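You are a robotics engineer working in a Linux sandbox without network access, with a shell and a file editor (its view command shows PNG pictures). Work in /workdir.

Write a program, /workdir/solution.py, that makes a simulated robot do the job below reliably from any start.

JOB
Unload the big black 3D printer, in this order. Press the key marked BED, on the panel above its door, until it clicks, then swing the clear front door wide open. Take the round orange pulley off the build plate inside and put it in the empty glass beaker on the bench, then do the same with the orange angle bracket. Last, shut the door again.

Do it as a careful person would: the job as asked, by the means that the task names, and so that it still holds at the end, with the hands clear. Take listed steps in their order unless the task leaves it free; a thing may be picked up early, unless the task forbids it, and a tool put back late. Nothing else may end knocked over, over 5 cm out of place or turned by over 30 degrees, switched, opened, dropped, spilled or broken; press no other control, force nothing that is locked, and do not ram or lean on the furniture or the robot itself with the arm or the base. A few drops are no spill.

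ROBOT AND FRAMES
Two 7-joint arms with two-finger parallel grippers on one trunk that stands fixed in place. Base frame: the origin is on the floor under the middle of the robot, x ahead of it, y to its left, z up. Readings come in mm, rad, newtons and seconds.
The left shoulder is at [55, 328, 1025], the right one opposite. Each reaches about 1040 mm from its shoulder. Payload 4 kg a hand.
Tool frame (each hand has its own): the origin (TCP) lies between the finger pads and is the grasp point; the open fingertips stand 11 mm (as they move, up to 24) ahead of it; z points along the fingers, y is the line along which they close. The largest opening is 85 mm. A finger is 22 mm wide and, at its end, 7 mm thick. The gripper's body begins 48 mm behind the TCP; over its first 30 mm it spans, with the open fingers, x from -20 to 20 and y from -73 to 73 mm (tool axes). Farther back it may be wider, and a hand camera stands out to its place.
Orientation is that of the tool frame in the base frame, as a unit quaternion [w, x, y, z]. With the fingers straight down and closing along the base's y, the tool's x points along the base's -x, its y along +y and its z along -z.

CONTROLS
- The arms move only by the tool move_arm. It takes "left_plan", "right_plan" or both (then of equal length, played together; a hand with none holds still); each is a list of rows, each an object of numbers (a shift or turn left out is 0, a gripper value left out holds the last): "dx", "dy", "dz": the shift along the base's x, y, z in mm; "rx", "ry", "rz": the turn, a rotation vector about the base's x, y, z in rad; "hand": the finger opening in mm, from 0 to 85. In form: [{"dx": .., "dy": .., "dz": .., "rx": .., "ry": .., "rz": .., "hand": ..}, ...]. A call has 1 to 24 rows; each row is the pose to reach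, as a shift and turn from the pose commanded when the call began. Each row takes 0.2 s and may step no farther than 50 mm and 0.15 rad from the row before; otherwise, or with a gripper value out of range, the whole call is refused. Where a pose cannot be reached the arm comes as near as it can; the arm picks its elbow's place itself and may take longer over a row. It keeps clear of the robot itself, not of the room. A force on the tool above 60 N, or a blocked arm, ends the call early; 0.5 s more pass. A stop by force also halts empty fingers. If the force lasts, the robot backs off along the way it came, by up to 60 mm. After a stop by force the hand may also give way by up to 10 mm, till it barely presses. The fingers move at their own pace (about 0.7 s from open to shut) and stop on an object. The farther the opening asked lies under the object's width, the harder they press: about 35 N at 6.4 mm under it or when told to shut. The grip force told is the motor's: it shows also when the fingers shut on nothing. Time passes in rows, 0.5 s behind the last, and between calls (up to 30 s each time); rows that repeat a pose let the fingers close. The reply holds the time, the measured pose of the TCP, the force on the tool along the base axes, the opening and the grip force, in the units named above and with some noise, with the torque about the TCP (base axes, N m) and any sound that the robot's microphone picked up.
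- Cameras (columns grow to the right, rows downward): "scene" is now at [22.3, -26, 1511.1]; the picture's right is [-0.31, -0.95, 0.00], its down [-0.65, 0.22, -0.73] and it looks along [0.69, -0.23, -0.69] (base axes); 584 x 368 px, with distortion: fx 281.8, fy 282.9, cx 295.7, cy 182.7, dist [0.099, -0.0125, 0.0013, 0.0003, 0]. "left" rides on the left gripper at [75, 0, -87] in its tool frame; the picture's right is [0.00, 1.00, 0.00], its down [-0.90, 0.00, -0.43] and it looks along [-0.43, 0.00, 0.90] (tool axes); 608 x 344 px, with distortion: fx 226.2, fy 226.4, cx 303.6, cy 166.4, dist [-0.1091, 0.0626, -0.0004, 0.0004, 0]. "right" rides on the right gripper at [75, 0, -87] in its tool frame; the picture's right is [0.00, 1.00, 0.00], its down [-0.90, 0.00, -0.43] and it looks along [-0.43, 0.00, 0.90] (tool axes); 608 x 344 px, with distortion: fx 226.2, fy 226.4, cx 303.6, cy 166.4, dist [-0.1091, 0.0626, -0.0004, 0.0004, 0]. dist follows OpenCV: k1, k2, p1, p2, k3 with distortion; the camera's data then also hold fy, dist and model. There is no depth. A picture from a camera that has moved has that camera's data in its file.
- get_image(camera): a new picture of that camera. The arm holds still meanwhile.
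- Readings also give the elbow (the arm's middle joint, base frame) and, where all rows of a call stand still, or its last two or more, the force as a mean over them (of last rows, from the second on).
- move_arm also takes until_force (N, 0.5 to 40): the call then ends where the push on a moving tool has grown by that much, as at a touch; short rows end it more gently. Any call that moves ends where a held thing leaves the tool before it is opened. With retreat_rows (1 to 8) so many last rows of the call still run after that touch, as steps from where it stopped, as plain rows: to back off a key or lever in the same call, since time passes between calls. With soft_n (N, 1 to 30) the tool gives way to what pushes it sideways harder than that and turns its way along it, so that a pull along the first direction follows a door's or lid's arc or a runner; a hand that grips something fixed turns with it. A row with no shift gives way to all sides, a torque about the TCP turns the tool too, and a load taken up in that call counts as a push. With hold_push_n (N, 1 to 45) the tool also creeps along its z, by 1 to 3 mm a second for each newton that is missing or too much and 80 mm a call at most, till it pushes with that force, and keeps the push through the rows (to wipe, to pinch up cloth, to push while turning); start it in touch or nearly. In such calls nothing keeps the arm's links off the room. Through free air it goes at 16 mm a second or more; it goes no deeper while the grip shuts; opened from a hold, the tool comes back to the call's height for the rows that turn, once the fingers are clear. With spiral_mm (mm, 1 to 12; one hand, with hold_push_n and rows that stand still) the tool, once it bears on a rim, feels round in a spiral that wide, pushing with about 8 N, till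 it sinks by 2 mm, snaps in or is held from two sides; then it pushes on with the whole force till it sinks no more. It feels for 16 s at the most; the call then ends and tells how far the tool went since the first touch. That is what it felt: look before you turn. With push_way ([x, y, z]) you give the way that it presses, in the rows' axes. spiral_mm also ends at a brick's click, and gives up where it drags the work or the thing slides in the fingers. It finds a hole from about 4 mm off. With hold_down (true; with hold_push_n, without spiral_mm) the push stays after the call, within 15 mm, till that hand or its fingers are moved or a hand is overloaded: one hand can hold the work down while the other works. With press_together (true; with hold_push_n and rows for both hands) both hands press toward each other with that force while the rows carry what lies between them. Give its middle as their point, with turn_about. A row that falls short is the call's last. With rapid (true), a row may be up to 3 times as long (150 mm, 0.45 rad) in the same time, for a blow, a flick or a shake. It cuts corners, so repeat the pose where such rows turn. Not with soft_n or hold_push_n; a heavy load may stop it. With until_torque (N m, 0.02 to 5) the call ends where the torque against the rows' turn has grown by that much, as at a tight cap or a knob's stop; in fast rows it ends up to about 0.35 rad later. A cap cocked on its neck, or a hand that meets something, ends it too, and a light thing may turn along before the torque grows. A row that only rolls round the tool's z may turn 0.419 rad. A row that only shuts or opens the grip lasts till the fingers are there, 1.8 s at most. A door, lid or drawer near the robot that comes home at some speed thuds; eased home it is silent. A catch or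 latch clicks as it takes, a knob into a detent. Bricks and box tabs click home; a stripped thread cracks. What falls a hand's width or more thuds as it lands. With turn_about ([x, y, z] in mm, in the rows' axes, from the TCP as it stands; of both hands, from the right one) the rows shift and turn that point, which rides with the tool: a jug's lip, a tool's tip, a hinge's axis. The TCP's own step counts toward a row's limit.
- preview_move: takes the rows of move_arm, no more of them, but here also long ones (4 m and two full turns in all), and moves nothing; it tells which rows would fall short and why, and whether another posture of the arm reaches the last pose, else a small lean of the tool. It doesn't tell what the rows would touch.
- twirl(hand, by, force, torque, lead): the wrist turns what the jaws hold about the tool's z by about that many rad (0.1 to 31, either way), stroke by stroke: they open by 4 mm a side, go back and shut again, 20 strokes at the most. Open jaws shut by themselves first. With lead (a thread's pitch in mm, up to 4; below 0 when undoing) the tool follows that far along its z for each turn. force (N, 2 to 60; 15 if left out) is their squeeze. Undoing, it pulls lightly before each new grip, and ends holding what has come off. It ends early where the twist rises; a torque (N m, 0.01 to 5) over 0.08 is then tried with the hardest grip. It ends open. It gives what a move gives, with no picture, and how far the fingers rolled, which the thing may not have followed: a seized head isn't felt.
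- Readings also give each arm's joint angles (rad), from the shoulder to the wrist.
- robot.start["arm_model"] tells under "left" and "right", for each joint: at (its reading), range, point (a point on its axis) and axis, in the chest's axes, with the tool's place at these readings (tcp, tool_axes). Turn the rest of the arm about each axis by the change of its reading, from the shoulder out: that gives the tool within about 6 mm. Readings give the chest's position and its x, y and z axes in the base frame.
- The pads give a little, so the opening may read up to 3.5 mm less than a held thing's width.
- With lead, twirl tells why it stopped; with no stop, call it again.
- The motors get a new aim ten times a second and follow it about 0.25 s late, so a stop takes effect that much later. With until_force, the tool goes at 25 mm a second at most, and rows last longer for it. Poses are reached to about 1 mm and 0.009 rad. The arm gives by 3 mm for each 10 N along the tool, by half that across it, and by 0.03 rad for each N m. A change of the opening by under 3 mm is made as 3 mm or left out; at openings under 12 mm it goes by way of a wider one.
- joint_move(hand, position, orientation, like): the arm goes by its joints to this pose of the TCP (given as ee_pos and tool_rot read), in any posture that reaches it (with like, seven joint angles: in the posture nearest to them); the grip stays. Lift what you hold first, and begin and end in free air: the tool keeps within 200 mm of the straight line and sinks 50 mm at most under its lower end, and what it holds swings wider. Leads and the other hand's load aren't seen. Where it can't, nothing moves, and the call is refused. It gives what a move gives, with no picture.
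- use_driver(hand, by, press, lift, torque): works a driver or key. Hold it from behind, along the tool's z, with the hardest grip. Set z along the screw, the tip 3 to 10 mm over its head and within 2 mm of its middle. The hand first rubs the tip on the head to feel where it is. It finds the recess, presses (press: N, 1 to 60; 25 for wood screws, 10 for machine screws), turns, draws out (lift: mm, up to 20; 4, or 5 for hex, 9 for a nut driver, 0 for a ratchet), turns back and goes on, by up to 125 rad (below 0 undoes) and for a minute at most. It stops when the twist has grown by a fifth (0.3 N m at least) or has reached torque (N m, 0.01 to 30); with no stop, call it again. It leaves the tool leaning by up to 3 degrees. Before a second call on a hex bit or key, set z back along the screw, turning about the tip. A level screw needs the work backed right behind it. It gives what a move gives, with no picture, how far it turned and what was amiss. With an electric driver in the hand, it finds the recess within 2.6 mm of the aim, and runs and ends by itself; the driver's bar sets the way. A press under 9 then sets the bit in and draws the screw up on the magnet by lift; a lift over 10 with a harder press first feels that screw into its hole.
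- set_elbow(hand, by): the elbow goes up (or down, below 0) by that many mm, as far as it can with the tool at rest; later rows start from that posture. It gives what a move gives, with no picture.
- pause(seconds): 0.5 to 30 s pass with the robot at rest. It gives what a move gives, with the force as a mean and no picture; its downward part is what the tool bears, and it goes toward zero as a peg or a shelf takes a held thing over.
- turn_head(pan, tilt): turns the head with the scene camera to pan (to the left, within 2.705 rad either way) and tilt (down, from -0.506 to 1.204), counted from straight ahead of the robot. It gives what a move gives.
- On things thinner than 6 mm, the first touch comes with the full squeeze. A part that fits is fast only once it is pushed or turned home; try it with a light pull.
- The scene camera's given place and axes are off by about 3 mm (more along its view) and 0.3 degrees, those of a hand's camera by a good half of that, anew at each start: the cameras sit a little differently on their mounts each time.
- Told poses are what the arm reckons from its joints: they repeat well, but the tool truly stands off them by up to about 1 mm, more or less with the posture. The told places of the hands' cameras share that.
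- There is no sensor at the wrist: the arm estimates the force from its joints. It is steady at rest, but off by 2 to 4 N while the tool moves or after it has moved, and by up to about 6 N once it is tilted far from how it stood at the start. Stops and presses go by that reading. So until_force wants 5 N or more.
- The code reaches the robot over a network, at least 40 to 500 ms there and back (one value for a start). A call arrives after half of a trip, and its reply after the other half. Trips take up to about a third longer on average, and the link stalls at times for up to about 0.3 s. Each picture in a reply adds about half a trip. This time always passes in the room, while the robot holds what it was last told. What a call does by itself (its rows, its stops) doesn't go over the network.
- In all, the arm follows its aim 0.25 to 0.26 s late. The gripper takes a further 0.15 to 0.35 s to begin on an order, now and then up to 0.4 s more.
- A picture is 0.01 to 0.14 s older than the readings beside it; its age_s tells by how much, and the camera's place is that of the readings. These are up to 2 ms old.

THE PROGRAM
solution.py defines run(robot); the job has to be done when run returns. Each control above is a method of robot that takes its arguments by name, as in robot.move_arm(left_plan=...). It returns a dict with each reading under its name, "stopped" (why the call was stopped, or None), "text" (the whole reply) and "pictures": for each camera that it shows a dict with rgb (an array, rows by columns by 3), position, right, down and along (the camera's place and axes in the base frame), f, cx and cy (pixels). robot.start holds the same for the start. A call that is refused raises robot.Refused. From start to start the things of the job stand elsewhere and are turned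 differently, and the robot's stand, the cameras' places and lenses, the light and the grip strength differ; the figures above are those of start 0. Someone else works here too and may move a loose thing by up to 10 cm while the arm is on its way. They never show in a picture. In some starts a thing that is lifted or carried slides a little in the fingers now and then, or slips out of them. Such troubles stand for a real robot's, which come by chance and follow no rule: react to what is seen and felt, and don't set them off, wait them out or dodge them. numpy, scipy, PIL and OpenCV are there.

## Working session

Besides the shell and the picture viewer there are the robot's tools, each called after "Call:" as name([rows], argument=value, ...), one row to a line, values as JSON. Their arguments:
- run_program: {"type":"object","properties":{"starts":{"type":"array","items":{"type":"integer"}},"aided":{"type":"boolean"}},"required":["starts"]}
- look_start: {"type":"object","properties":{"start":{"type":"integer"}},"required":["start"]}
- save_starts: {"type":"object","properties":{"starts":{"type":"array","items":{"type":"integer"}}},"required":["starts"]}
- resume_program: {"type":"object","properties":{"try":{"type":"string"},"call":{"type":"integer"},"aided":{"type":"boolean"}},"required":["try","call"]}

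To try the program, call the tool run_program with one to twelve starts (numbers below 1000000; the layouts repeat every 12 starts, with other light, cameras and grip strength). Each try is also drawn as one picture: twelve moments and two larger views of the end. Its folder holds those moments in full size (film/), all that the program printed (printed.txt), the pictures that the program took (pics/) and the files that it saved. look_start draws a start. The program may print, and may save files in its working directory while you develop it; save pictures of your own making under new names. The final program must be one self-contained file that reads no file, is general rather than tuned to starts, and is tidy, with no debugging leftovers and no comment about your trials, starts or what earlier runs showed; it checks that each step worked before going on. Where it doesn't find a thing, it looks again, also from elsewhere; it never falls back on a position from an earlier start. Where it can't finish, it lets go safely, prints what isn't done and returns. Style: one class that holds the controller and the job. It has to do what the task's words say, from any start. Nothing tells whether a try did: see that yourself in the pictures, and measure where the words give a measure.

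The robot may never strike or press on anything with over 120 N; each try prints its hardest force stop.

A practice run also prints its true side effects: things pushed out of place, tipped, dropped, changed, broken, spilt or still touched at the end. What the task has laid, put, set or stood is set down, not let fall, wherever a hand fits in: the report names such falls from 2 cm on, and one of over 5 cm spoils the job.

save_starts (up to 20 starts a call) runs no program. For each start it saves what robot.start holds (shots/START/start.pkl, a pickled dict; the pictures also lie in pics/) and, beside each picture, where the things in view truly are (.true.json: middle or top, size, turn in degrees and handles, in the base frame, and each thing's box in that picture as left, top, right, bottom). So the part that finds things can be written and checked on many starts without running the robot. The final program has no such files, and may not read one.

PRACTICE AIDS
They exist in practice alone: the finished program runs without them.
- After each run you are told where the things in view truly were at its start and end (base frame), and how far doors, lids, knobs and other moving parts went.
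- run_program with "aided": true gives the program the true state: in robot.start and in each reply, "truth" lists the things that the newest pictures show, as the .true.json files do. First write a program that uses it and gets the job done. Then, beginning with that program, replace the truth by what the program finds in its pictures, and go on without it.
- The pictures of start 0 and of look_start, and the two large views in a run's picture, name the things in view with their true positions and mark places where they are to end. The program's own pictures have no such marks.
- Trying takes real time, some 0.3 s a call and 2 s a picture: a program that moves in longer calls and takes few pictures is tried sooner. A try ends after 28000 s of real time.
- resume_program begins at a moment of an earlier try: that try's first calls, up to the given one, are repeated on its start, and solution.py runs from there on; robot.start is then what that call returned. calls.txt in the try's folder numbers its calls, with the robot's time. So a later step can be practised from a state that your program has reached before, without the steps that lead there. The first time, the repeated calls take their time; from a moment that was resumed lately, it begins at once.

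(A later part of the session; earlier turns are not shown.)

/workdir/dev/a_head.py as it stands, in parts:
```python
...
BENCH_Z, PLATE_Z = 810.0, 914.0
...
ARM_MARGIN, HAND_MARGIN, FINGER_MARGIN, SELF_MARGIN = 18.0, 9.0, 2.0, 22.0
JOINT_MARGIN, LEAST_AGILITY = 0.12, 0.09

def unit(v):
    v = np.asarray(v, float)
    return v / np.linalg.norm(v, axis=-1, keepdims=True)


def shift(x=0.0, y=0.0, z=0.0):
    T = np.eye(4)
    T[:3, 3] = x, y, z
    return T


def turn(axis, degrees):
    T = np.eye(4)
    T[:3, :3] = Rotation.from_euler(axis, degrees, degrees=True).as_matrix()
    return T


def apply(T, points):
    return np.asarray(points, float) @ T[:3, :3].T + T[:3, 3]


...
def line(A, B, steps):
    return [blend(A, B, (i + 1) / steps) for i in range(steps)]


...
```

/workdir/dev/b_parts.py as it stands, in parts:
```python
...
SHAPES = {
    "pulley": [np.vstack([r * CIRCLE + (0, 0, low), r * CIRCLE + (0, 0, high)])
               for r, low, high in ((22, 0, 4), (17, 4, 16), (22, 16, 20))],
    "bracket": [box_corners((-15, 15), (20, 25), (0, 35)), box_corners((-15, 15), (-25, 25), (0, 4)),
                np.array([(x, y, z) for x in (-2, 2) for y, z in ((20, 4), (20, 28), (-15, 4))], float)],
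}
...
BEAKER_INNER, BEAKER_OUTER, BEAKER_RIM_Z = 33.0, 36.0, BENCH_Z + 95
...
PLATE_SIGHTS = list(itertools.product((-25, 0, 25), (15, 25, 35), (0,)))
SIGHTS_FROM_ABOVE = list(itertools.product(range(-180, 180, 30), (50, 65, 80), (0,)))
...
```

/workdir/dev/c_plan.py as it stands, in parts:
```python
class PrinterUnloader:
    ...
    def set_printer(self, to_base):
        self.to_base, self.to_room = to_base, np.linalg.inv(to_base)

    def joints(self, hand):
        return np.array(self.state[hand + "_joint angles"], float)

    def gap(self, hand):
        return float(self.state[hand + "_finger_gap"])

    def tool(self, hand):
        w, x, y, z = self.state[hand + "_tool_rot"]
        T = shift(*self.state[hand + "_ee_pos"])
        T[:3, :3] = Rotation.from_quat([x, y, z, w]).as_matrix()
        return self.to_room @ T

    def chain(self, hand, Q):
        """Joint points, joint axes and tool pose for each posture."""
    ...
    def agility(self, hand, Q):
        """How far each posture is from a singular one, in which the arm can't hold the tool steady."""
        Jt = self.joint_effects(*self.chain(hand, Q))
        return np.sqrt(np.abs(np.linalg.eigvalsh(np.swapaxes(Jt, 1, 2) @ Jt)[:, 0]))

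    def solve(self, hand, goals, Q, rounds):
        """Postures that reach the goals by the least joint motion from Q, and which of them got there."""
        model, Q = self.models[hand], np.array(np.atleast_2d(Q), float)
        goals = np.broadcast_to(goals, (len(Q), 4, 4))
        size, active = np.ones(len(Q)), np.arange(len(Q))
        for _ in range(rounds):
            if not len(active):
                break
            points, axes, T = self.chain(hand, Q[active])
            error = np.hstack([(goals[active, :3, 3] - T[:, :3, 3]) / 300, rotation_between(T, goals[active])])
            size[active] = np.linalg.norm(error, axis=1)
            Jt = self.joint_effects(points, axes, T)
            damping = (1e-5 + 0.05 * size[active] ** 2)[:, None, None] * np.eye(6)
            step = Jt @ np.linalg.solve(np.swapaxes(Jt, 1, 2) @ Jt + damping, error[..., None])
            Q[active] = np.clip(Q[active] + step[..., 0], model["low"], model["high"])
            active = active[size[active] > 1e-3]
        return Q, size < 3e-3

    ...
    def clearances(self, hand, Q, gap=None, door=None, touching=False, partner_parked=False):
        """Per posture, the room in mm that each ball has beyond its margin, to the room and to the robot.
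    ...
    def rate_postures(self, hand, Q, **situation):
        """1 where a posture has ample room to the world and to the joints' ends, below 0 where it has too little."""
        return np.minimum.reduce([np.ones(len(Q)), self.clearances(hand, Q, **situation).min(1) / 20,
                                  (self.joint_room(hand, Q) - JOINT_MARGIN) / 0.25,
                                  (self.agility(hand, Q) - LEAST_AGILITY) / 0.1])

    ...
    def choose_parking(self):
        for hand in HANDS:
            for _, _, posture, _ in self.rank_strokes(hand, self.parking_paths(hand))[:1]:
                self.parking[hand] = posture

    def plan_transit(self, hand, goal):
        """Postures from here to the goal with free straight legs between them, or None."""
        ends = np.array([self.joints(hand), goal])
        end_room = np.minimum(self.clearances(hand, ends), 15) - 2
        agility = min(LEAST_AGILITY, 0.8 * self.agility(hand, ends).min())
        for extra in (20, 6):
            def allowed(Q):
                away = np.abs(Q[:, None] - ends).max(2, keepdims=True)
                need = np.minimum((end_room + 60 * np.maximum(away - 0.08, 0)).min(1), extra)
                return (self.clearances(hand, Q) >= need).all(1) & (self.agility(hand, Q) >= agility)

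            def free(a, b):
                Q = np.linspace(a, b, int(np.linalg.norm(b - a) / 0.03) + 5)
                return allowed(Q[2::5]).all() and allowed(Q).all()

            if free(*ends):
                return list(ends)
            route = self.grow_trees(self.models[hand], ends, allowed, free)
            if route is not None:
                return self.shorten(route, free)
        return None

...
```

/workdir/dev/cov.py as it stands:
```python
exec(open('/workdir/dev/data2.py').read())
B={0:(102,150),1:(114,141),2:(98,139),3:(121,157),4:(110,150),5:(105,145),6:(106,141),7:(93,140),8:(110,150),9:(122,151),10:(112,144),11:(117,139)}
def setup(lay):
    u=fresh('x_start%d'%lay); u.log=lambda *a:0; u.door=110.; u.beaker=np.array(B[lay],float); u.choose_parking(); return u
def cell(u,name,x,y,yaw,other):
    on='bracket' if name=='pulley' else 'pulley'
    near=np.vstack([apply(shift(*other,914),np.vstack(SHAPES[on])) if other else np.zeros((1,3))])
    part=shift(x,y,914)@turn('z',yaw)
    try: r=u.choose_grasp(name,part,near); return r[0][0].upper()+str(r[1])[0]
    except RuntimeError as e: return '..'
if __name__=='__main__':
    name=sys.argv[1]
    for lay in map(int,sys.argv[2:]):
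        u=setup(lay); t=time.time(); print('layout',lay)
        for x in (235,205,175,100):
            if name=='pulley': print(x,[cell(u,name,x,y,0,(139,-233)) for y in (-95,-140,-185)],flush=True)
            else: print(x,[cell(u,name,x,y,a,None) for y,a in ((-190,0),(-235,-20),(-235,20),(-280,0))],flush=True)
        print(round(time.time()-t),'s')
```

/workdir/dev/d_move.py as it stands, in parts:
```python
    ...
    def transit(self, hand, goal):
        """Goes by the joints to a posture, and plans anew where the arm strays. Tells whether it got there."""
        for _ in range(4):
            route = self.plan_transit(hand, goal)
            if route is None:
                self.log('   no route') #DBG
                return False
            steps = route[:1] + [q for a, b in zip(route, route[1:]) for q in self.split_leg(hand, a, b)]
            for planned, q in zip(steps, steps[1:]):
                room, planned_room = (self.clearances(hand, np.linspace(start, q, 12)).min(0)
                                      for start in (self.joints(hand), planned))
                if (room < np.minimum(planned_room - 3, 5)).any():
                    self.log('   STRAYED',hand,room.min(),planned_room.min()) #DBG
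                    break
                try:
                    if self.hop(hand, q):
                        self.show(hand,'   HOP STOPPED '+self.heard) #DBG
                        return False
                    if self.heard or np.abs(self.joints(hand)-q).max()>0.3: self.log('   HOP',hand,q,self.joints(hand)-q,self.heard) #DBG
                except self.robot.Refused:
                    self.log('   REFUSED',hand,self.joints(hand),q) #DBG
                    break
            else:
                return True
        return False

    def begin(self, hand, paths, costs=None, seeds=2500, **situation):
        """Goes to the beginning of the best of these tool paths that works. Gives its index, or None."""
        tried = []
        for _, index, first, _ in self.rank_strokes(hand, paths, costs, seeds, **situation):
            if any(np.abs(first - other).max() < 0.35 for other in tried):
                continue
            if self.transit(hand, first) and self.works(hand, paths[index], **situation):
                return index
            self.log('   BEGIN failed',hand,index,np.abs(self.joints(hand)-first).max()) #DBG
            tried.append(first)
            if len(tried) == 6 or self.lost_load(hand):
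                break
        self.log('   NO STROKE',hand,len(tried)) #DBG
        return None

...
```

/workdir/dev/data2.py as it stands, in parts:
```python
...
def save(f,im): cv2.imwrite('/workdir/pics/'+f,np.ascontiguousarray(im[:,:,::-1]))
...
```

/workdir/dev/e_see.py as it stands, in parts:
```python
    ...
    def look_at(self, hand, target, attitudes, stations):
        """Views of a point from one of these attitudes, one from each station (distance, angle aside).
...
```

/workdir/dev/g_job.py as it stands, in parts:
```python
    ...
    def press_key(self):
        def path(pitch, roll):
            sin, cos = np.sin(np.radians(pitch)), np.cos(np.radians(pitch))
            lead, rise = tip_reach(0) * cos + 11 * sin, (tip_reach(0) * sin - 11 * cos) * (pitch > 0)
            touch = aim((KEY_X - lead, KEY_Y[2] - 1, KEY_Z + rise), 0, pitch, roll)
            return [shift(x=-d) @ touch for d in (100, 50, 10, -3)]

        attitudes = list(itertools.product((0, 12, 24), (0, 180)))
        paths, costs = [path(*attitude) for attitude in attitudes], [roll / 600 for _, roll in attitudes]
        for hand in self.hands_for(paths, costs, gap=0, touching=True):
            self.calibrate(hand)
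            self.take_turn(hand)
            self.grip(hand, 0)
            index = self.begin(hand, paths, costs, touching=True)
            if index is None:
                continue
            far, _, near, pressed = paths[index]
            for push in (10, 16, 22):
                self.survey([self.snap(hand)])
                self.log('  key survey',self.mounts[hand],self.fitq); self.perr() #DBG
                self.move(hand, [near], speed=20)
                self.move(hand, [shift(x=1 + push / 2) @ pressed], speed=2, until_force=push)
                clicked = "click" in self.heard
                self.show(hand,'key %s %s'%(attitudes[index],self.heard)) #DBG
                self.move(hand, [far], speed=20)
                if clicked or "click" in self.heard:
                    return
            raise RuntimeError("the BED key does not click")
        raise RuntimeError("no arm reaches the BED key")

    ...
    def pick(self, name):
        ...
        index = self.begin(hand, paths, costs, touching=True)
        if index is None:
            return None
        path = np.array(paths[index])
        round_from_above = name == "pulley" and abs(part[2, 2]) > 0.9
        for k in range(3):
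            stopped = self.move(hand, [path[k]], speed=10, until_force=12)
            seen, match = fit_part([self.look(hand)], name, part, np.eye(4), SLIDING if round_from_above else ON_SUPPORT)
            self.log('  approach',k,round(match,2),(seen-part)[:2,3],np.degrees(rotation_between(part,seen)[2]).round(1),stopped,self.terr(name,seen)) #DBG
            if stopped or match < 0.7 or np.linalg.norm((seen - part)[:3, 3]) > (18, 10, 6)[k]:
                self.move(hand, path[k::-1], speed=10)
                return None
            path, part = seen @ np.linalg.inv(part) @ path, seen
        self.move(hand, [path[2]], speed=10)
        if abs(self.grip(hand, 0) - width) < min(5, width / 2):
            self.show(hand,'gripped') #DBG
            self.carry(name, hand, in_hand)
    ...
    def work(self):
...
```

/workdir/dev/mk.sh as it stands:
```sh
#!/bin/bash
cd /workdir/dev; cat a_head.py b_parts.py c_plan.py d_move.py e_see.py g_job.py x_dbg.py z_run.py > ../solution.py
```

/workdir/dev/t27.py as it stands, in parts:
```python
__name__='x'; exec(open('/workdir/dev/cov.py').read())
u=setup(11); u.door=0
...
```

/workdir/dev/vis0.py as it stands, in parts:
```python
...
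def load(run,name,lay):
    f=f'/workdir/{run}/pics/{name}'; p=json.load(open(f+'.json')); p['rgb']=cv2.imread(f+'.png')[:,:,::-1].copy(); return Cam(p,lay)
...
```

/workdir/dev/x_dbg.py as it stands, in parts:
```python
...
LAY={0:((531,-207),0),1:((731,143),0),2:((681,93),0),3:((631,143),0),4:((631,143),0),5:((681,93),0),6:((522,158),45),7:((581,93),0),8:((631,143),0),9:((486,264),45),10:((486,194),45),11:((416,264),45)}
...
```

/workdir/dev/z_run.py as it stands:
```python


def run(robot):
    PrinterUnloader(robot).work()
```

Call:
run_program(starts=[1], aided=true)

```text
start 1: the program ran to its end; ended at 871 s after 354 calls; force stops 0; side effects: none; picture: runs/020_start1/film.png
truly, at the start (base frame, mm): printer bed key middle [729.0, -17.0, 1213.0], slid to -0.0 (shut 0.0, open 2.0); printer door middle [735.0, -45.0, 1013.0], turned to 0.0 degrees (shut 0.0, open 115.0); printed pulley middle [870.0, 0.0, 924.0], turned -90.0 degrees; lab beaker middle [845.0, 284.0, 857.0], turned -85.0 degrees; printed bracket middle [870.0, -90.0, 931.0], turned -90.0 degrees; laminated sign middle [747.0, -560.0, 1144.0], turned -90.0 degrees; printer stop key middle [729.0, -79.0, 1213.0], slid to -0.0 (shut 0.0, open 2.0)
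truly, at the end (base frame, mm): printer bed key middle [729.0, -17.0, 1213.0], slid to -0.0 (shut 0.0, open 2.0); printer door middle [735.0, -45.0, 1013.0], turned to 0.0 degrees (shut 0.0, open 115.0); printed pulley middle [870.0, 0.0, 924.0], turned -90.0 degrees; lab beaker middle [845.0, 284.0, 857.0], turned -85.0 degrees; printed bracket middle [870.0, -90.0, 931.0], turned -90.0 degrees
truly, parts that move: printer bed key slides from 0 (shut) to 2 (open) mm: -0 at the start, -0 to -0 on the way, -0 at the end; printer door turns from 0 (shut) to 115 (open) degrees: 0 at the start, 0 to 0 on the way, 0 at the end; printer stop key slides from 0 (shut) to 2 (open) mm: -0 at the start, -0 to -0 on the way, -0 at the end; printer model key slides from 0 (shut) to 2 (open) mm: -0 at the start, -0 to -0 on the way, -0 at the end; printer heat key slides from 0 (shut) to 2 (open) mm: -0 at the start, -0 to -0 on the way, -0 at the end; printer start key slides from 0 (shut) to 2 (open) mm: -0 at the start, -0 to -0 on the way, -0 at the end; crab claw turns from 0 (shut) to 35 (open) degrees: 0 at the start, 0 to 0 on the way, 0 at the end; windmill sails turns from -40 (shut) to 20 (open) degrees: 0 at the start, 0 to 0 on the way, 0 at the end
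```

```bash
cd /workdir/dev; ./mk.sh; cut -c1-200 ../runs/020_start1/log.txt | cut -d']' -f2- | sort | uniq -c | sort -rn | head -5; cat > t28.py <<'E'
__name__='x'; exec(open('/workdir/dev/cov.py').read())
u=setup(1)
H=np.array([l.split()[1:] for l in open('../runs/020_start1/hops.txt') if l.startswith('left')],float)
ref=H[:,7]==9; dev=np.abs(H[:,:7]-H[:,7:]).max(1)
e=apply(u.to_base,u.chain('left',H[:,:7])[0][:,3]); ea=apply(u.to_base,u.chain('left',H[:,7:])[0][:,3])
d=np.linalg.norm(e-ea,axis=1); print(len(H),ref.sum(),((d>15)&~ref).sum(),np.percentile(d[~ref],[25,50,75]))
im=np.full((760,1400,3),255,'uint8')
for k in range(len(H)):
    c=(0,0,255) if ref[k] else (255,0,0) if d[k]>15 else (0,150,0)
    for ox,ax in((200,0),(1000,1)):
        f=lambda p:(int(ox+1.2*p[ax]),int(700-1.2*(p[2]-780)))
        cv2.circle(im,f(e[k]),3,c,-1)
        if not ref[k] and d[k]>15: cv2.line(im,f(e[k]),f(ea[k]),(200,200,200)); cv2.circle(im,f(ea[k]),3,(0,0,0),1)
for ox in(200,1000):
    for v in range(-100,401,100): cv2.putText(im,str(v),(int(ox+1.2*v),740),0,.5,(0,0,0))
for z in range(800,1400,100): cv2.putText(im,str(z),(0,int(700-1.2*(z-780))),0,.5,(0,0,0))
save('a.png',im)
E
python t28.py
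```

```text
     22  it found no way there; nothing moved
      1  panel None 0.97
      1    printer err [2.9 1.7] -0.06
350 22 85 [ 3.26  7.42 15.42]
```

View /workdir/pics/a.png

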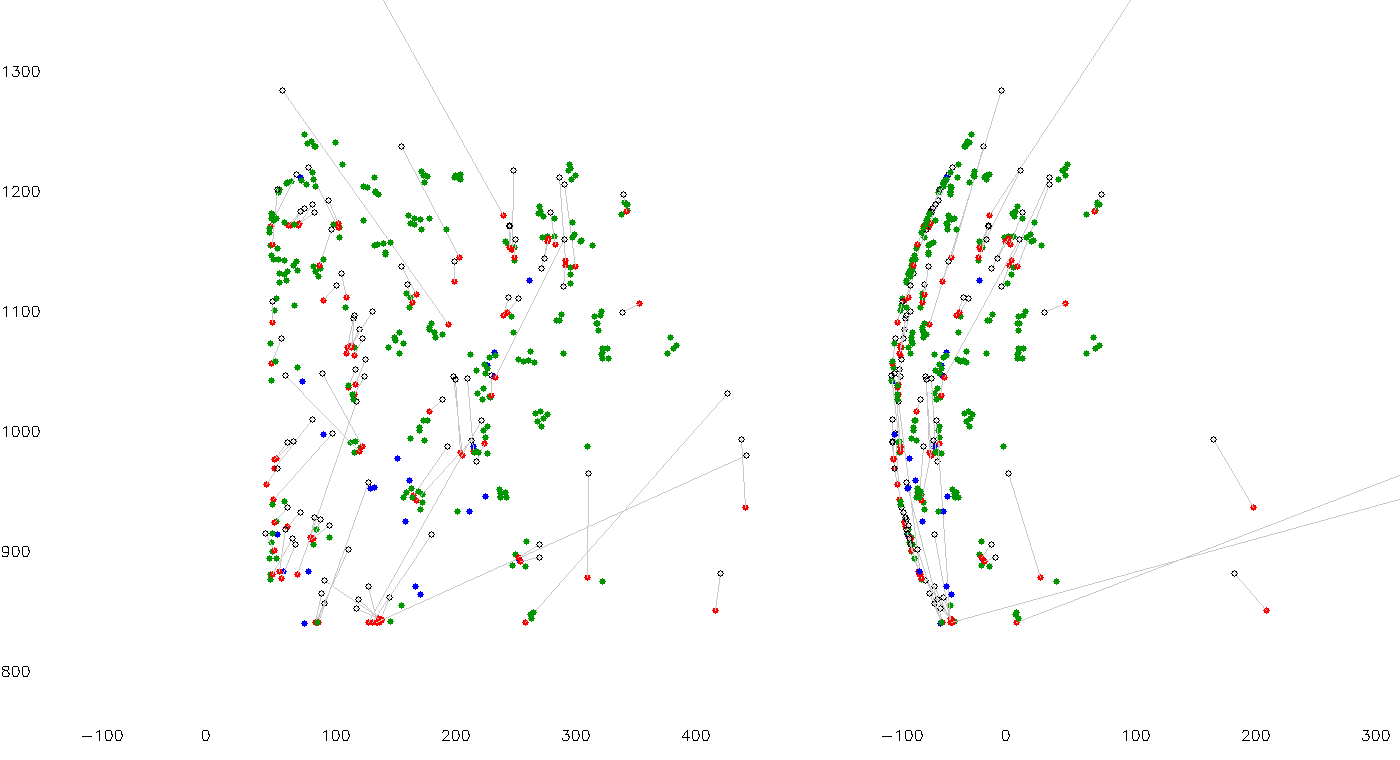

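```bash
cd /workdir/dev; cat > t28.py <<'E'
__name__='x'; exec(open('/workdir/dev/cov.py').read())
u=setup(1)
H=np.array([l.split()[1:] for l in open('../runs/020_start1/hops.txt') if l.startswith('left')],float)
ref=H[:,7]==9; dev=np.abs(H[:,:7]-H[:,7:]).max(1)
P,_,T=u.chain('left',H[:,:7]); e=apply(u.to_base,P[:,3]); ea=apply(u.to_base,u.chain('left',H[:,7:])[0][:,3])
d=np.linalg.norm(e-ea,axis=1); prev=H[0,:7]
for k in range(len(H)):
    if ref[k] or d[k]>55: print(k,H[k,:7],'REF' if ref[k] else H[k,7:]-H[k,:7],'step',np.abs(H[k,:7]-prev).max().round(1),'ag',u.agility('left',H[k,:7]).round(2),e[k].round(),apply(u.to_base,P[k,5]).round())
    if not ref[k]: prev=H[k,7:]
print(np.percentile(H[~ref&(d<15),:7],[0,10,50,90,100],axis=0))
E
python t28.py | sed 's/  */ /g' | cut -c1-170
```

```text
1 [-2. -1.64 -1.16 1.35 0.42 1.5 -2.85] REF step 0.3 ag [0.41] [228. -54. 991.] [ 517. -4. 1105.]
2 [-1.98 -1.65 -1.3 1.35 -0.11 1.64 -2.73] [ 0.02 0.16 -0.25 0. 0.2 -0.01 -0.21] step 0.4 ag [0.44] [219. -57. 984.] [ 521. -6. 1053.]
29 [-1.83 -2. -0.45 1.62 -2.34 1.72 -2.29] [ 0.13 0.09 -0.24 -0. 0.15 -0.15 0.13] step 0.3 ag [0.5] [152. -40. 847.] [ 315. -102. 1109.]
33 [-1.73 -1.2 -0.94 0.58 -2.8 0.97 -2.28] [ 0.05 0.13 -0.55 0.01 0.43 -0.1 0.21] step 0.5 ag [0.25] [ 116. -60. 1174.] [ 290. -244. 1359.]
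37 [-1.99 -1.26 -0.82 0.74 -2.76 1.05 -2.19] [ 0.08 0.25 -0.79 -0. 0.59 -0.21 0.35] step 1.1 ag [0.31] [ 216. -40. 1149.] [ 433. -140. 1353.]
67 [-1.98 -1.65 -1.41 2.33 -0.2 0.62 0.99] [ 0.01 0.15 -0.13 0. 0.3 -0.02 -0.35] step 0.6 ag [0.45] [217. -58. 986.] [ 339. 227. 1033.]
68 [-2.01 -1.65 -1.36 1.88 0. 0.44 0.36] [ 0.01 0.14 -0.15 -0. 0.46 0.04 -0.41] step 0.5 ag [0.41] [228. -54. 987.] [ 457. 152. 1050.]
83 [-1.9 -1.75 -2.2 2.2 -1.39 -0.86 -0.29] [-0.11 0.12 -0.13 0.01 0.03 -0.21 0.03] step 0.5 ag [0.25] [181. -66. 947.] [302. 198. 826.]
94 [-2.25 -1.26 -1.65 2.33 -1.76 -1.38 -1.26] [-0.05 0.18 -0.18 0. 0.02 -0.24 -0.06] step 0.5 ag [0.38] [ 305. 10. 1146.] [ 355. 307. 1058.]
95 [-2.27 -1.27 -1.57 2.02 -1.66 -1.81 -1.53] [ 3.17 2.38 2.98 0.05 0.06 -0.24 -0.02] step 0.3 ag [0.49] [ 313. 14. 1142.] [ 446. 295. 1095.]
109 [ 1.58 1.81 0.96 1.58 -2. -1.46 0.02] REF step 0.7 ag [0.42] [ 64. -77. 918.] [319. -31. 739.]
110 [ 1.53 1.51 0.82 1.99 -2.45 -0.9 0.25] REF step 0.4 ag [0.4] [ 86. -89. 1046.] [287. 36. 839.]
112 [ 1.59 1.74 0.98 1.75 -2.85 -1.12 0.04] [-0.12 -0.13 -0.19 -0. 0.23 -0.09 -0.24] step 0.3 ag [0.45] [ 61. -84. 947.] [316. -1. 781.]
129 [ 1.15 1.48 0.83 2.33 -2.06 -1.66 -0.76] REF step 0.4 ag [0.46] [ 240. -49. 1059.] [306. 202. 880.]
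130 [ 1.14 1.5 1.15 2.33 -2. -1.84 -0.3 ] REF step 0.6 ag [0.46] [ 246. -47. 1050.] [344. 229. 936.]
131 [ 1.13 1.45 0.72 2.33 -1.7 -1.84 -0.49] REF step 0.6 ag [0.43] [ 245. -45. 1070.] [293. 193. 870.]
132 [ 1.13 1.5 1.16 2.33 -2.03 -1.17 -0.58] [-0.2 -0.28 -0.36 -0.01 0.07 -0.42 -0.19] step 0.3 ag [0.39] [ 246. -47. 1049.] [345. 230. 937.]
144 [ 1.39 1.72 1.35 1.94 -2.29 -0.99 -0.02] REF step 0.7 ag [0.39] [145. -76. 957.] [404. 94. 905.]
145 [ 1.49 1.61 1.01 1.85 -2.09 -0.72 -0.6 ] REF step 0.8 ag [0.3] [ 103. -88. 1001.] [348. 26. 840.]
153 [ 1.37 2. 1.16 1.8 -2.66 -1.03 -0.17] [-0.12 -0.18 -0.2 -0. 0.27 -0.16 -0.26] step 0.4 ag [0.43] [144. -41. 845.] [394. 129. 758.]
154 [ 1.39 2. 1.34 1.98 -2.44 -1.12 -1.07] [-0.22 -0.41 -0.44 -0.01 0.34 -0.48 -0.42] step 0.6 ag [0.45] [140. -42. 844.] [389. 150. 830.]
155 [ 1.36 2. 1.16 2.29 -1.59 -1.82 -1.55] [-1.68 -0.32 -1.96 -0.04 3.23 0.08 2.9 ] step 0.5 ag [0.42] [147. -40. 845.] [309. 229. 840.]
185 [ 1.43 1.64 2.25 1.05 0.5 -1.2 0.25] [ 0.08 -0.15 -0.35 0. 0.23 0.12 0.2 ] step 0.5 ag [0.39] [136. -83. 991.] [ 374. -216. 1147.]
187 [ 1.44 1.65 2.62 0.83 0.64 -1.08 0.54] [ 0.14 -0.16 -0.58 0.02 0.4 0.2 0.25] step 0.5 ag [0.3] [133. -83. 987.] [ 284. -291. 1167.]
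194 [ 1.25 1.4 2.71 1.12 0.68 -0.88 1.22] [ 0.33 -0.52 -1.14 0.01 0.12 0.61 1.17] step 0.7 ag [0.31] [ 207. -59. 1093.] [ 354. -105. 1366.]
195 [1.09 1.17 2.12 1.78 0.97 0.03 2.3 ] [ 0.15 -0.6 -0.64 0.01 0.88 0.83 -0.39] step 0.6 ag [0.19] [ 253. -8. 1184.] [ 433. 221. 1302.]
196 [1.05 1.31 2.15 2.16 2.17 0.72 2.12] REF step 0.7 ag [0.24] [ 274. -17. 1129.] [ 367. 271. 1216.]
208 [1.07 1.24 1.48 1.67 0.37 1.47 2.85] [-0.05 -0.17 -0.24 -0. 0.17 0.1 -0.21] step 0.5 ag [0.48] [ 260. -16. 1155.] [ 526. 146. 1111.]
213 [1.01 2. 1.47 1.89 1.18 1.84 2.27] [-1.44 -0.44 -2.37 -0.05 -2.36 0.11 -3.84] step 0.8 ag [0.52] [271. 14. 844.] [467. 259. 851.]
214 [ 0.31 1.79 -1.15 1.4 -1.39 1.84 -1.31] [ 0.08 -0.14 0.23 0. 2.95 -3.9 3.15] step 0.7 ag [0.43] [455. 211. 941.] [391. -68. 813.]
215 [ 0.88 1.93 -1.65 0.88 1.39 -1.73 1.94] [ 0.03 -0.21 0.56 0. -0.58 -0.26 -0.15] step 0.7 ag [0.29] [323. 34. 882.] [ 264. -272. 836.]
228 [ 1.53 1.09 0.64 1.24 0.1 -0.85 1.38] REF step 0.5 ag [0.37] [ 83. -44. 1215.] [ 265. -239. 1048.]
268 [ 1.57 1.89 0.98 1.94 -2.42 -1.84 -0.08] REF step 0.7 ag [0.58] [ 70. -67. 887.] [309. 93. 762.]
269 [ 1.54 1.9 1.48 1.9 -2.6 -1.72 -0.83] [-0.12 -0.35 -0.38 -0. 0.1 -0.27 -0.44] step 0.5 ag [0.58] [ 81. -66. 885.] [374. 47. 885.]
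287 [ 1.53 2. 1.55 2.33 -1.99 -1.17 -2.85] REF step 0.7 ag [0.38] [ 87. -49. 844.] [306. 161. 923.]
288 [ 1.54 1.89 2.35 2.01 -2.18 -0.62 -2.67] REF step 0.6 ag [0.29] [ 90. -67. 887.] [ 295. 4. 1115.]
289 [ 1.28 1.94 1.88 1.89 -1.74 -1.24 -2.85] REF step 0.7 ag [0.39] [184. -40. 868.] [442. 98. 983.]
290 [ 1.3 1.93 2.41 2.05 -1.11 -0.61 -2.65] REF step 0.7 ag [0.2] [179. -45. 874.] [ 347. 68. 1115.]
293 [ 1.5 2. 1.45 1.84 -2.85 -1.22 -2.3 ] [-0.1 -0.29 -0.32 -0. 0.31 -0.17 -0.39] step 0.5 ag [0.47] [ 99. -48. 844.] [391. 66. 840.]
294 [ 1.5 2. 1.32 1.67 -2.19 -1.5 -1.93] [-0.07 -0.15 -0.18 -0.01 0.14 -0.19 -0.12] step 0.8 ag [0.44] [ 96. -49. 844.] [392. 35. 782.]
320 [ 1.3 1.71 0.27 0.76 -1.91 -1.84 -2.85] REF step 0.5 ag [0.25] [175. -70. 963.] [ 276. -245. 723.]
321 [ 1.31 1.79 0.69 0.99 -2.15 -1.84 -2.51] REF step 0.6 ag [0.32] [171. -64. 928.] [ 360. -142. 689.]
322 [ 1.17 1.78 -0.01 0.81 -1.57 -1.84 -2.17] REF step 0.7 ag [0.27] [224. -47. 937.] [ 282. -203. 671.]
323 [ 1.14 1.74 0.4 0.87 -2.06 -1.84 -2.8 ] REF step 0.5 ag [0.28] [238. -44. 950.] [ 385. -155. 695.]
324 [ 1.33 1.67 0.5 0.81 -1.57 -1.84 -2.85] REF step 0.5 ag [0.26] [165. -75. 982.] [ 311. -241. 759.]
325 [ 1.39 1.73 0.52 0.92 -2.05 -1.84 -2.85] REF step 0.5 ag [0.3] [142. -77. 956.] [ 288. -206. 710.]
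345 [ 1.05 1.87 0.67 0.81 0.09 -1.84 -1.91] REF step 0.3 ag [0.28] [266. -14. 896.] [459. -77. 656.]
[[-2.55 -2. -2.85 0.57 -2.85 -1.84 -2.85]
 [-2.08 -1.57 -2.22 0.72 -2.61 -1.84 -2.64]
 [ 1.12 1.19 0.46 1.48 -1.84 -1.1 -0.77]
 [ 1.58 1.74 1.35 2.33 0.81 1.32 1.57]
 [ 1.61 2. 2.29 2.33 1.71 1.84 2.85]]
```

```bash
cd /workdir/dev; cat > t28.py <<'E'
__name__='x'; exec(open('/workdir/dev/cov.py').read())
u=setup(1)
H=np.array([l.split()[1:] for l in open('../runs/020_start1/hops.txt') if l.startswith('left')],float)
prev=np.vstack([H[:1,:7],H[:-1,7:]])
for k in range(1,len(H)):
    if prev[k,0]==9: prev[k]=prev[k-1]
ok=H[:,7]!=9; prev=prev[ok]; H=H[ok]
P,_,T=u.chain('left',H[:,:7]); P=apply(u.to_base,P); Pa=apply(u.to_base,u.chain('left',H[:,7:])[0]); Pp=apply(u.to_base,u.chain('left',prev)[0])
d=np.linalg.norm(P[:,3]-Pa[:,3],axis=1)
def swivel(P):
    a=unit(P[:,5]-P[:,1]); e=P[:,3]-P[:,1]; e=unit(e-a*(e*a).sum(1,keepdims=True)); up=unit(np.array([0,0,1.])-a*a[:,2:]); return np.degrees(np.arctan2((np.cross(up,e)*a).sum(1),(up*e).sum(1)))
s,sa,sp=swivel(P),swivel(Pa),swivel(Pp)
im=np.full((700,1400,3),255,'uint8')
w=lambda a:(a+180)%360-180
for k in range(len(H)):
    cv2.circle(im,(int(350+1.8*s[k]),int(350-8*w(sa-s)[k])),3,(0,0,0),-1)
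    cv2.circle(im,(int(1050+8*w(sp-s)[k]),int(350-8*w(sa-s)[k])),3,(255,0,0) if abs(s[k])>90 else (0,0,255),-1)
for x in(350,1050): cv2.line(im,(x,0),(x,700),(150,150,150))
cv2.line(im,(0,350),(1400,350),(150,150,150)); save('a.png',im)
E
python t28.py
```

```text
(no output)
```

View /workdir/pics/a.png

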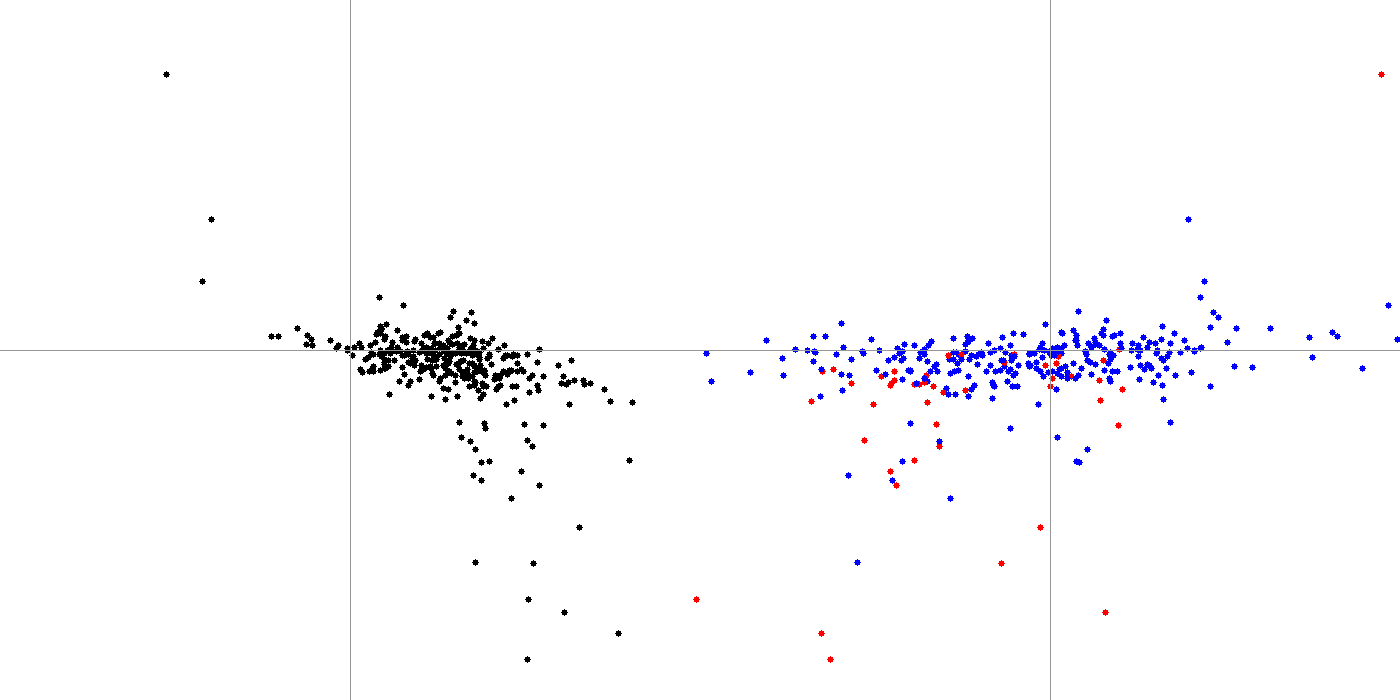

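```bash
cd /workdir/dev; python - <<'E'
def sub(f,a,b):
    s=open(f).read(); assert s.count(a)==1,(f,a,s.count(a)); open(f,'w').write(s.replace(a,b))
sub('a_head.py','JOINT_MARGIN, LEAST_AGILITY = 0.12, 0.09','JOINT_MARGIN, LEAST_AGILITY, GREATEST_SWIVEL = 0.12, 0.09, 70.0')
sub('c_plan.py','''    def solve(self''','''    def swivel(self, hand, Q):
        """By how many degrees the elbow is swung aside from straight up; the arm shuns postures with much."""
        shoulder, elbow, wrist = np.moveaxis(self.chain(hand, Q)[0][:, 1::2], 1, 0)
        normal, level = (unit(np.cross(wrist - shoulder, way)) for way in (elbow - shoulder, (0, 0, 1)))
        return np.degrees(np.arccos(np.clip((normal * level).sum(1), -1, 1)))

    def solve(self''')
sub('c_plan.py','''                                  (self.agility(hand, Q) - LEAST_AGILITY) / 0.1])''','''                                  (self.agility(hand, Q) - LEAST_AGILITY) / 0.1,
                                  (GREATEST_SWIVEL - self.swivel(hand, Q)) / 25])''')
sub('c_plan.py','''        for extra in (20, 6):
''','''        end_swivel = self.swivel(hand, ends).max() + 4
        for extra, swivel in ((20, 55), (6, 55), (6, GREATEST_SWIVEL + 10)):
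''')
sub('c_plan.py','''                return (self.clearances(hand, Q) >= need).all(1) & (self.agility(hand, Q) >= agility)
''','''                return ((self.clearances(hand, Q) >= need).all(1) & (self.agility(hand, Q) >= agility)
                        & (self.swivel(hand, Q) <= max(swivel, end_swivel)))
''')
E
cat > mock.py <<'E'
__name__='x'; exec(open('/workdir/dev/cov.py').read())
fit_part=lambda v,n,p,*a:(p,1.0)
class Mock(PrinterUnloader):
    def __init__(s,lay,seed=0,quiet=False):
        super().__init__(types.SimpleNamespace(start=pickle.load(open(f'../shots/{lay}/start.pkl','rb')),Refused=KeyError)); s.lay=lay; s.rng=np.random.default_rng(seed); s.n=0; s.state['stopped']=None
        s.true={'pulley':shift(139,-143,914),'bracket':shift(139,-233,914)}; s.b=np.array(B[lay],float); s.sw=[]; s.notes=[]; s.w=8; s.fitq=0; s.maxsw=0
    def log(s,*a):
        t=' '.join(map(str,a)).strip()
        if any(k in t for k in('STR','no route','BEGIN','NO STROKE',"[('",'None')) and 'approach' not in t: s.notes.append(t[:60])
        if t.startswith('place 0'): s.notes.append(str(s.info))
    def show(s,*a): pass
    def tell(s,*a): pass
    def perr(s,*a): pass
    def setq(s,h,q):
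        s.state[h+'_joint angles']=q; T=s.to_base@s.chain(h,q)[2][0]; s.state[h+'_ee_pos']=T[:3,3]; s.state[h+'_tool_rot']=np.roll(Rotation.from_matrix(T[:3,:3]).as_quat(),1)
    def hop(s,h,q):
        s.heard=''; s.n+=1; s.setq(h,q); s.aimed[h]=s.to_base@s.tool(h); s.sw.append(s.swivel(h,q)[0])
    def move(s,h,poses,gap=None,**o):
        s.heard='click' if o.get('until_force') else ''
        if o.get('until_force') and s.door==0 and o['speed']==2: return 'touch'
        for g in poses:
            a=s.tool(h)
            for T in line(a,g,int(np.linalg.norm(a[:3,3]-g[:3,3])/15)+1):
                q,ok=s.solve(h,T,s.joints(h),10); s.setq(h,q[0]); s.maxsw=max(s.maxsw,s.swivel(h,q)[0])
                if not ok[0]: s.notes.append('!! unreachable')
        s.aimed[h]=s.to_base@s.tool(h)
        if gap is not None: s.state[h+'_finger_gap']=max(gap,s.w)
    def find_printer(s): s.set_printer(shift(*LAY[s.lay][0])@turn('z',LAY[s.lay][1])); s.choose_parking()
    def snap(s,h): return {'camera':h}
    look=snap
    def survey(s,shots): s.sightings+=[(x,0) for x in shots]; return bool(shots)
    def find_beaker(s,c=0): assert s.look_at(None,(130,170,BEAKER_RIM_Z),SIGHTS_FROM_ABOVE,[(260,-4),(260,4)]); s.beaker=s.b
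    def find_part(s,n):
        if not s.look_at(None,(170,-188,PLATE_Z),PLATE_SIGHTS,[(330,-4),(330,4)]): s.notes.append('NO PLATE VIEW')
        return s.true[n],(apply(s.true['bracket'],np.vstack(SHAPES['bracket'])) if n=='pulley' else np.zeros((1,3)))
    def choose_grasp(s,*a): r=super().choose_grasp(*a); s.w=r[1]; s.notes.append(r[0]); return r
    def held_pose(s,n,h,v,i): return i
    def follow_beaker(s,v): return True
    def landed(s,h,poses,e): s.move(h,poses[::-1]); s.w=8; return True
for arg in sys.argv[1:]:
    lay,seed=(list(map(int,arg.split(':')))+[0])[:2]
    t=time.time(); u=Mock(lay,seed); u.work()
    print('==',arg,u.n,'hops',round(time.time()-t),'s','sw>55:',(np.array(u.sw)>55).sum(),'max',round(max(u.sw)),round(u.maxsw),'|'.join(u.notes).replace("'",'').replace(' ',''),flush=True)
E
export OMP_NUM_THREADS=1 OPENBLAS_NUM_THREADS=1; (timeout 560 python mock.py 0 1 2 3 6 > /tmp/c1 2>&1 &) ; timeout 560 python mock.py 7 9 10 11 > /tmp/c2 2>&1; sleep 8; cat /tmp/c1 /tmp/c2 | cut -c1-400
```

```text
== 0 97 hops 33 s sw>55: 2 max 65 63 [(right,25),(right,70),(right,110.0)]|right|((50,-15),0,1,9.2)|right|((30,60),-20,43,8.5)|[(right,55),(right,0.0)]
== 1 83 hops 38 s sw>55: 1 max 57 57 [(left,25),(right,70),(left,110.0)]|left|((30,0),-10,2,10.4)|left|((20,75),-20,41,9.9)|[(left,0.0)]
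== 2 134 hops 48 s sw>55: 0 max 46 46 [(left,25),(right,70),(left,110.0)]|left|((30,0),-20,2,10.4)|left|((20,60),-30,39,10.1)|[(left,70),(right,25),(left,0.0)]
== 3 104 hops 41 s sw>55: 0 max 53 43 [(left,25),(right,70),(left,110.0)]|left|((30,0),-10,2,10.2)|left|((30,60),-10,45,7.9)|[(left,70),(right,25),(left,0.0)]
== 7 119 hops 44 s sw>55: 0 max 54 53 [(left,25),(right,70),(left,110.0)]|left|((40,-15),-20,1,9.1)|left|((20,60),-40,39,10.1)|[(left,70),(right,25),(left,0.0)]
== 9 122 hops 41 s sw>55: 0 max 48 46 [(left,40),(left,110.0)]|left|((60,0),10,10,8.8)|left|((50,45),10,46,4.0)|[(left,40),(right,0.0)]
== 10 104 hops 41 s sw>55: 0 max 44 43 [(right,25),(left,55),(left,110.0)]|left|((60,0),0,8,8.9)|left|((50,45),10,46,4.0)|[(left,55),(left,25),(right,0.0)]
== 11 97 hops 42 s sw>55: 0 max 50 50 [(right,40),(left,110.0)]|left|((70,0),0,13,8.9)|left|((60,45),10,43,3.1)|[(left,25),(left,0.0)]
```

```bash
cd /workdir/dev; tail -1 /tmp/c1 | cut -c1-300; sed -i 's/self.swivel(hand, Q)) \/ 25/self.swivel(hand, Q)) \/ 18/' c_plan.py; ./mk.sh; cat > sumup.sh <<'E'
#!/bin/bash
for d in /workdir/runs/$1_*; do echo "== $(basename $d) $(cat $d/printed.txt | head -3 | cut -c1-150)"; grep -E 'STOP|STRAY|LOST|NOT HELD|GONE|NO STROKE|BEGIN|REFUSED|no route|TOUCHED|MISSED|HOP|ease|approach . 0\.[0-7]|in hand 0\.[0-7]|rim .* 0\.[0-4][0-9]? (err|$)|thud' $d/log.txt | sed 's/  */ /g' | cut -c1-170 | head -${2:-12}; grep gained $d/log.txt | awk '{printf "%s ",$3}'; grep truth $d/log.txt | tail -1 | cut -d'{' -f2 | sed 's/\.0//g'; echo; done | grep -v '^$'
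E
chmod +x sumup.sh
```

```text
== 3 104 hops 41 s sw>55: 0 max 53 43 [(left,25),(right,70),(left,110.0)]|left|((30,0),-10,2,10.2)|left|((30,60),-10,45,7.9)|[(left,70),(right,25),(left,0.0)]
```

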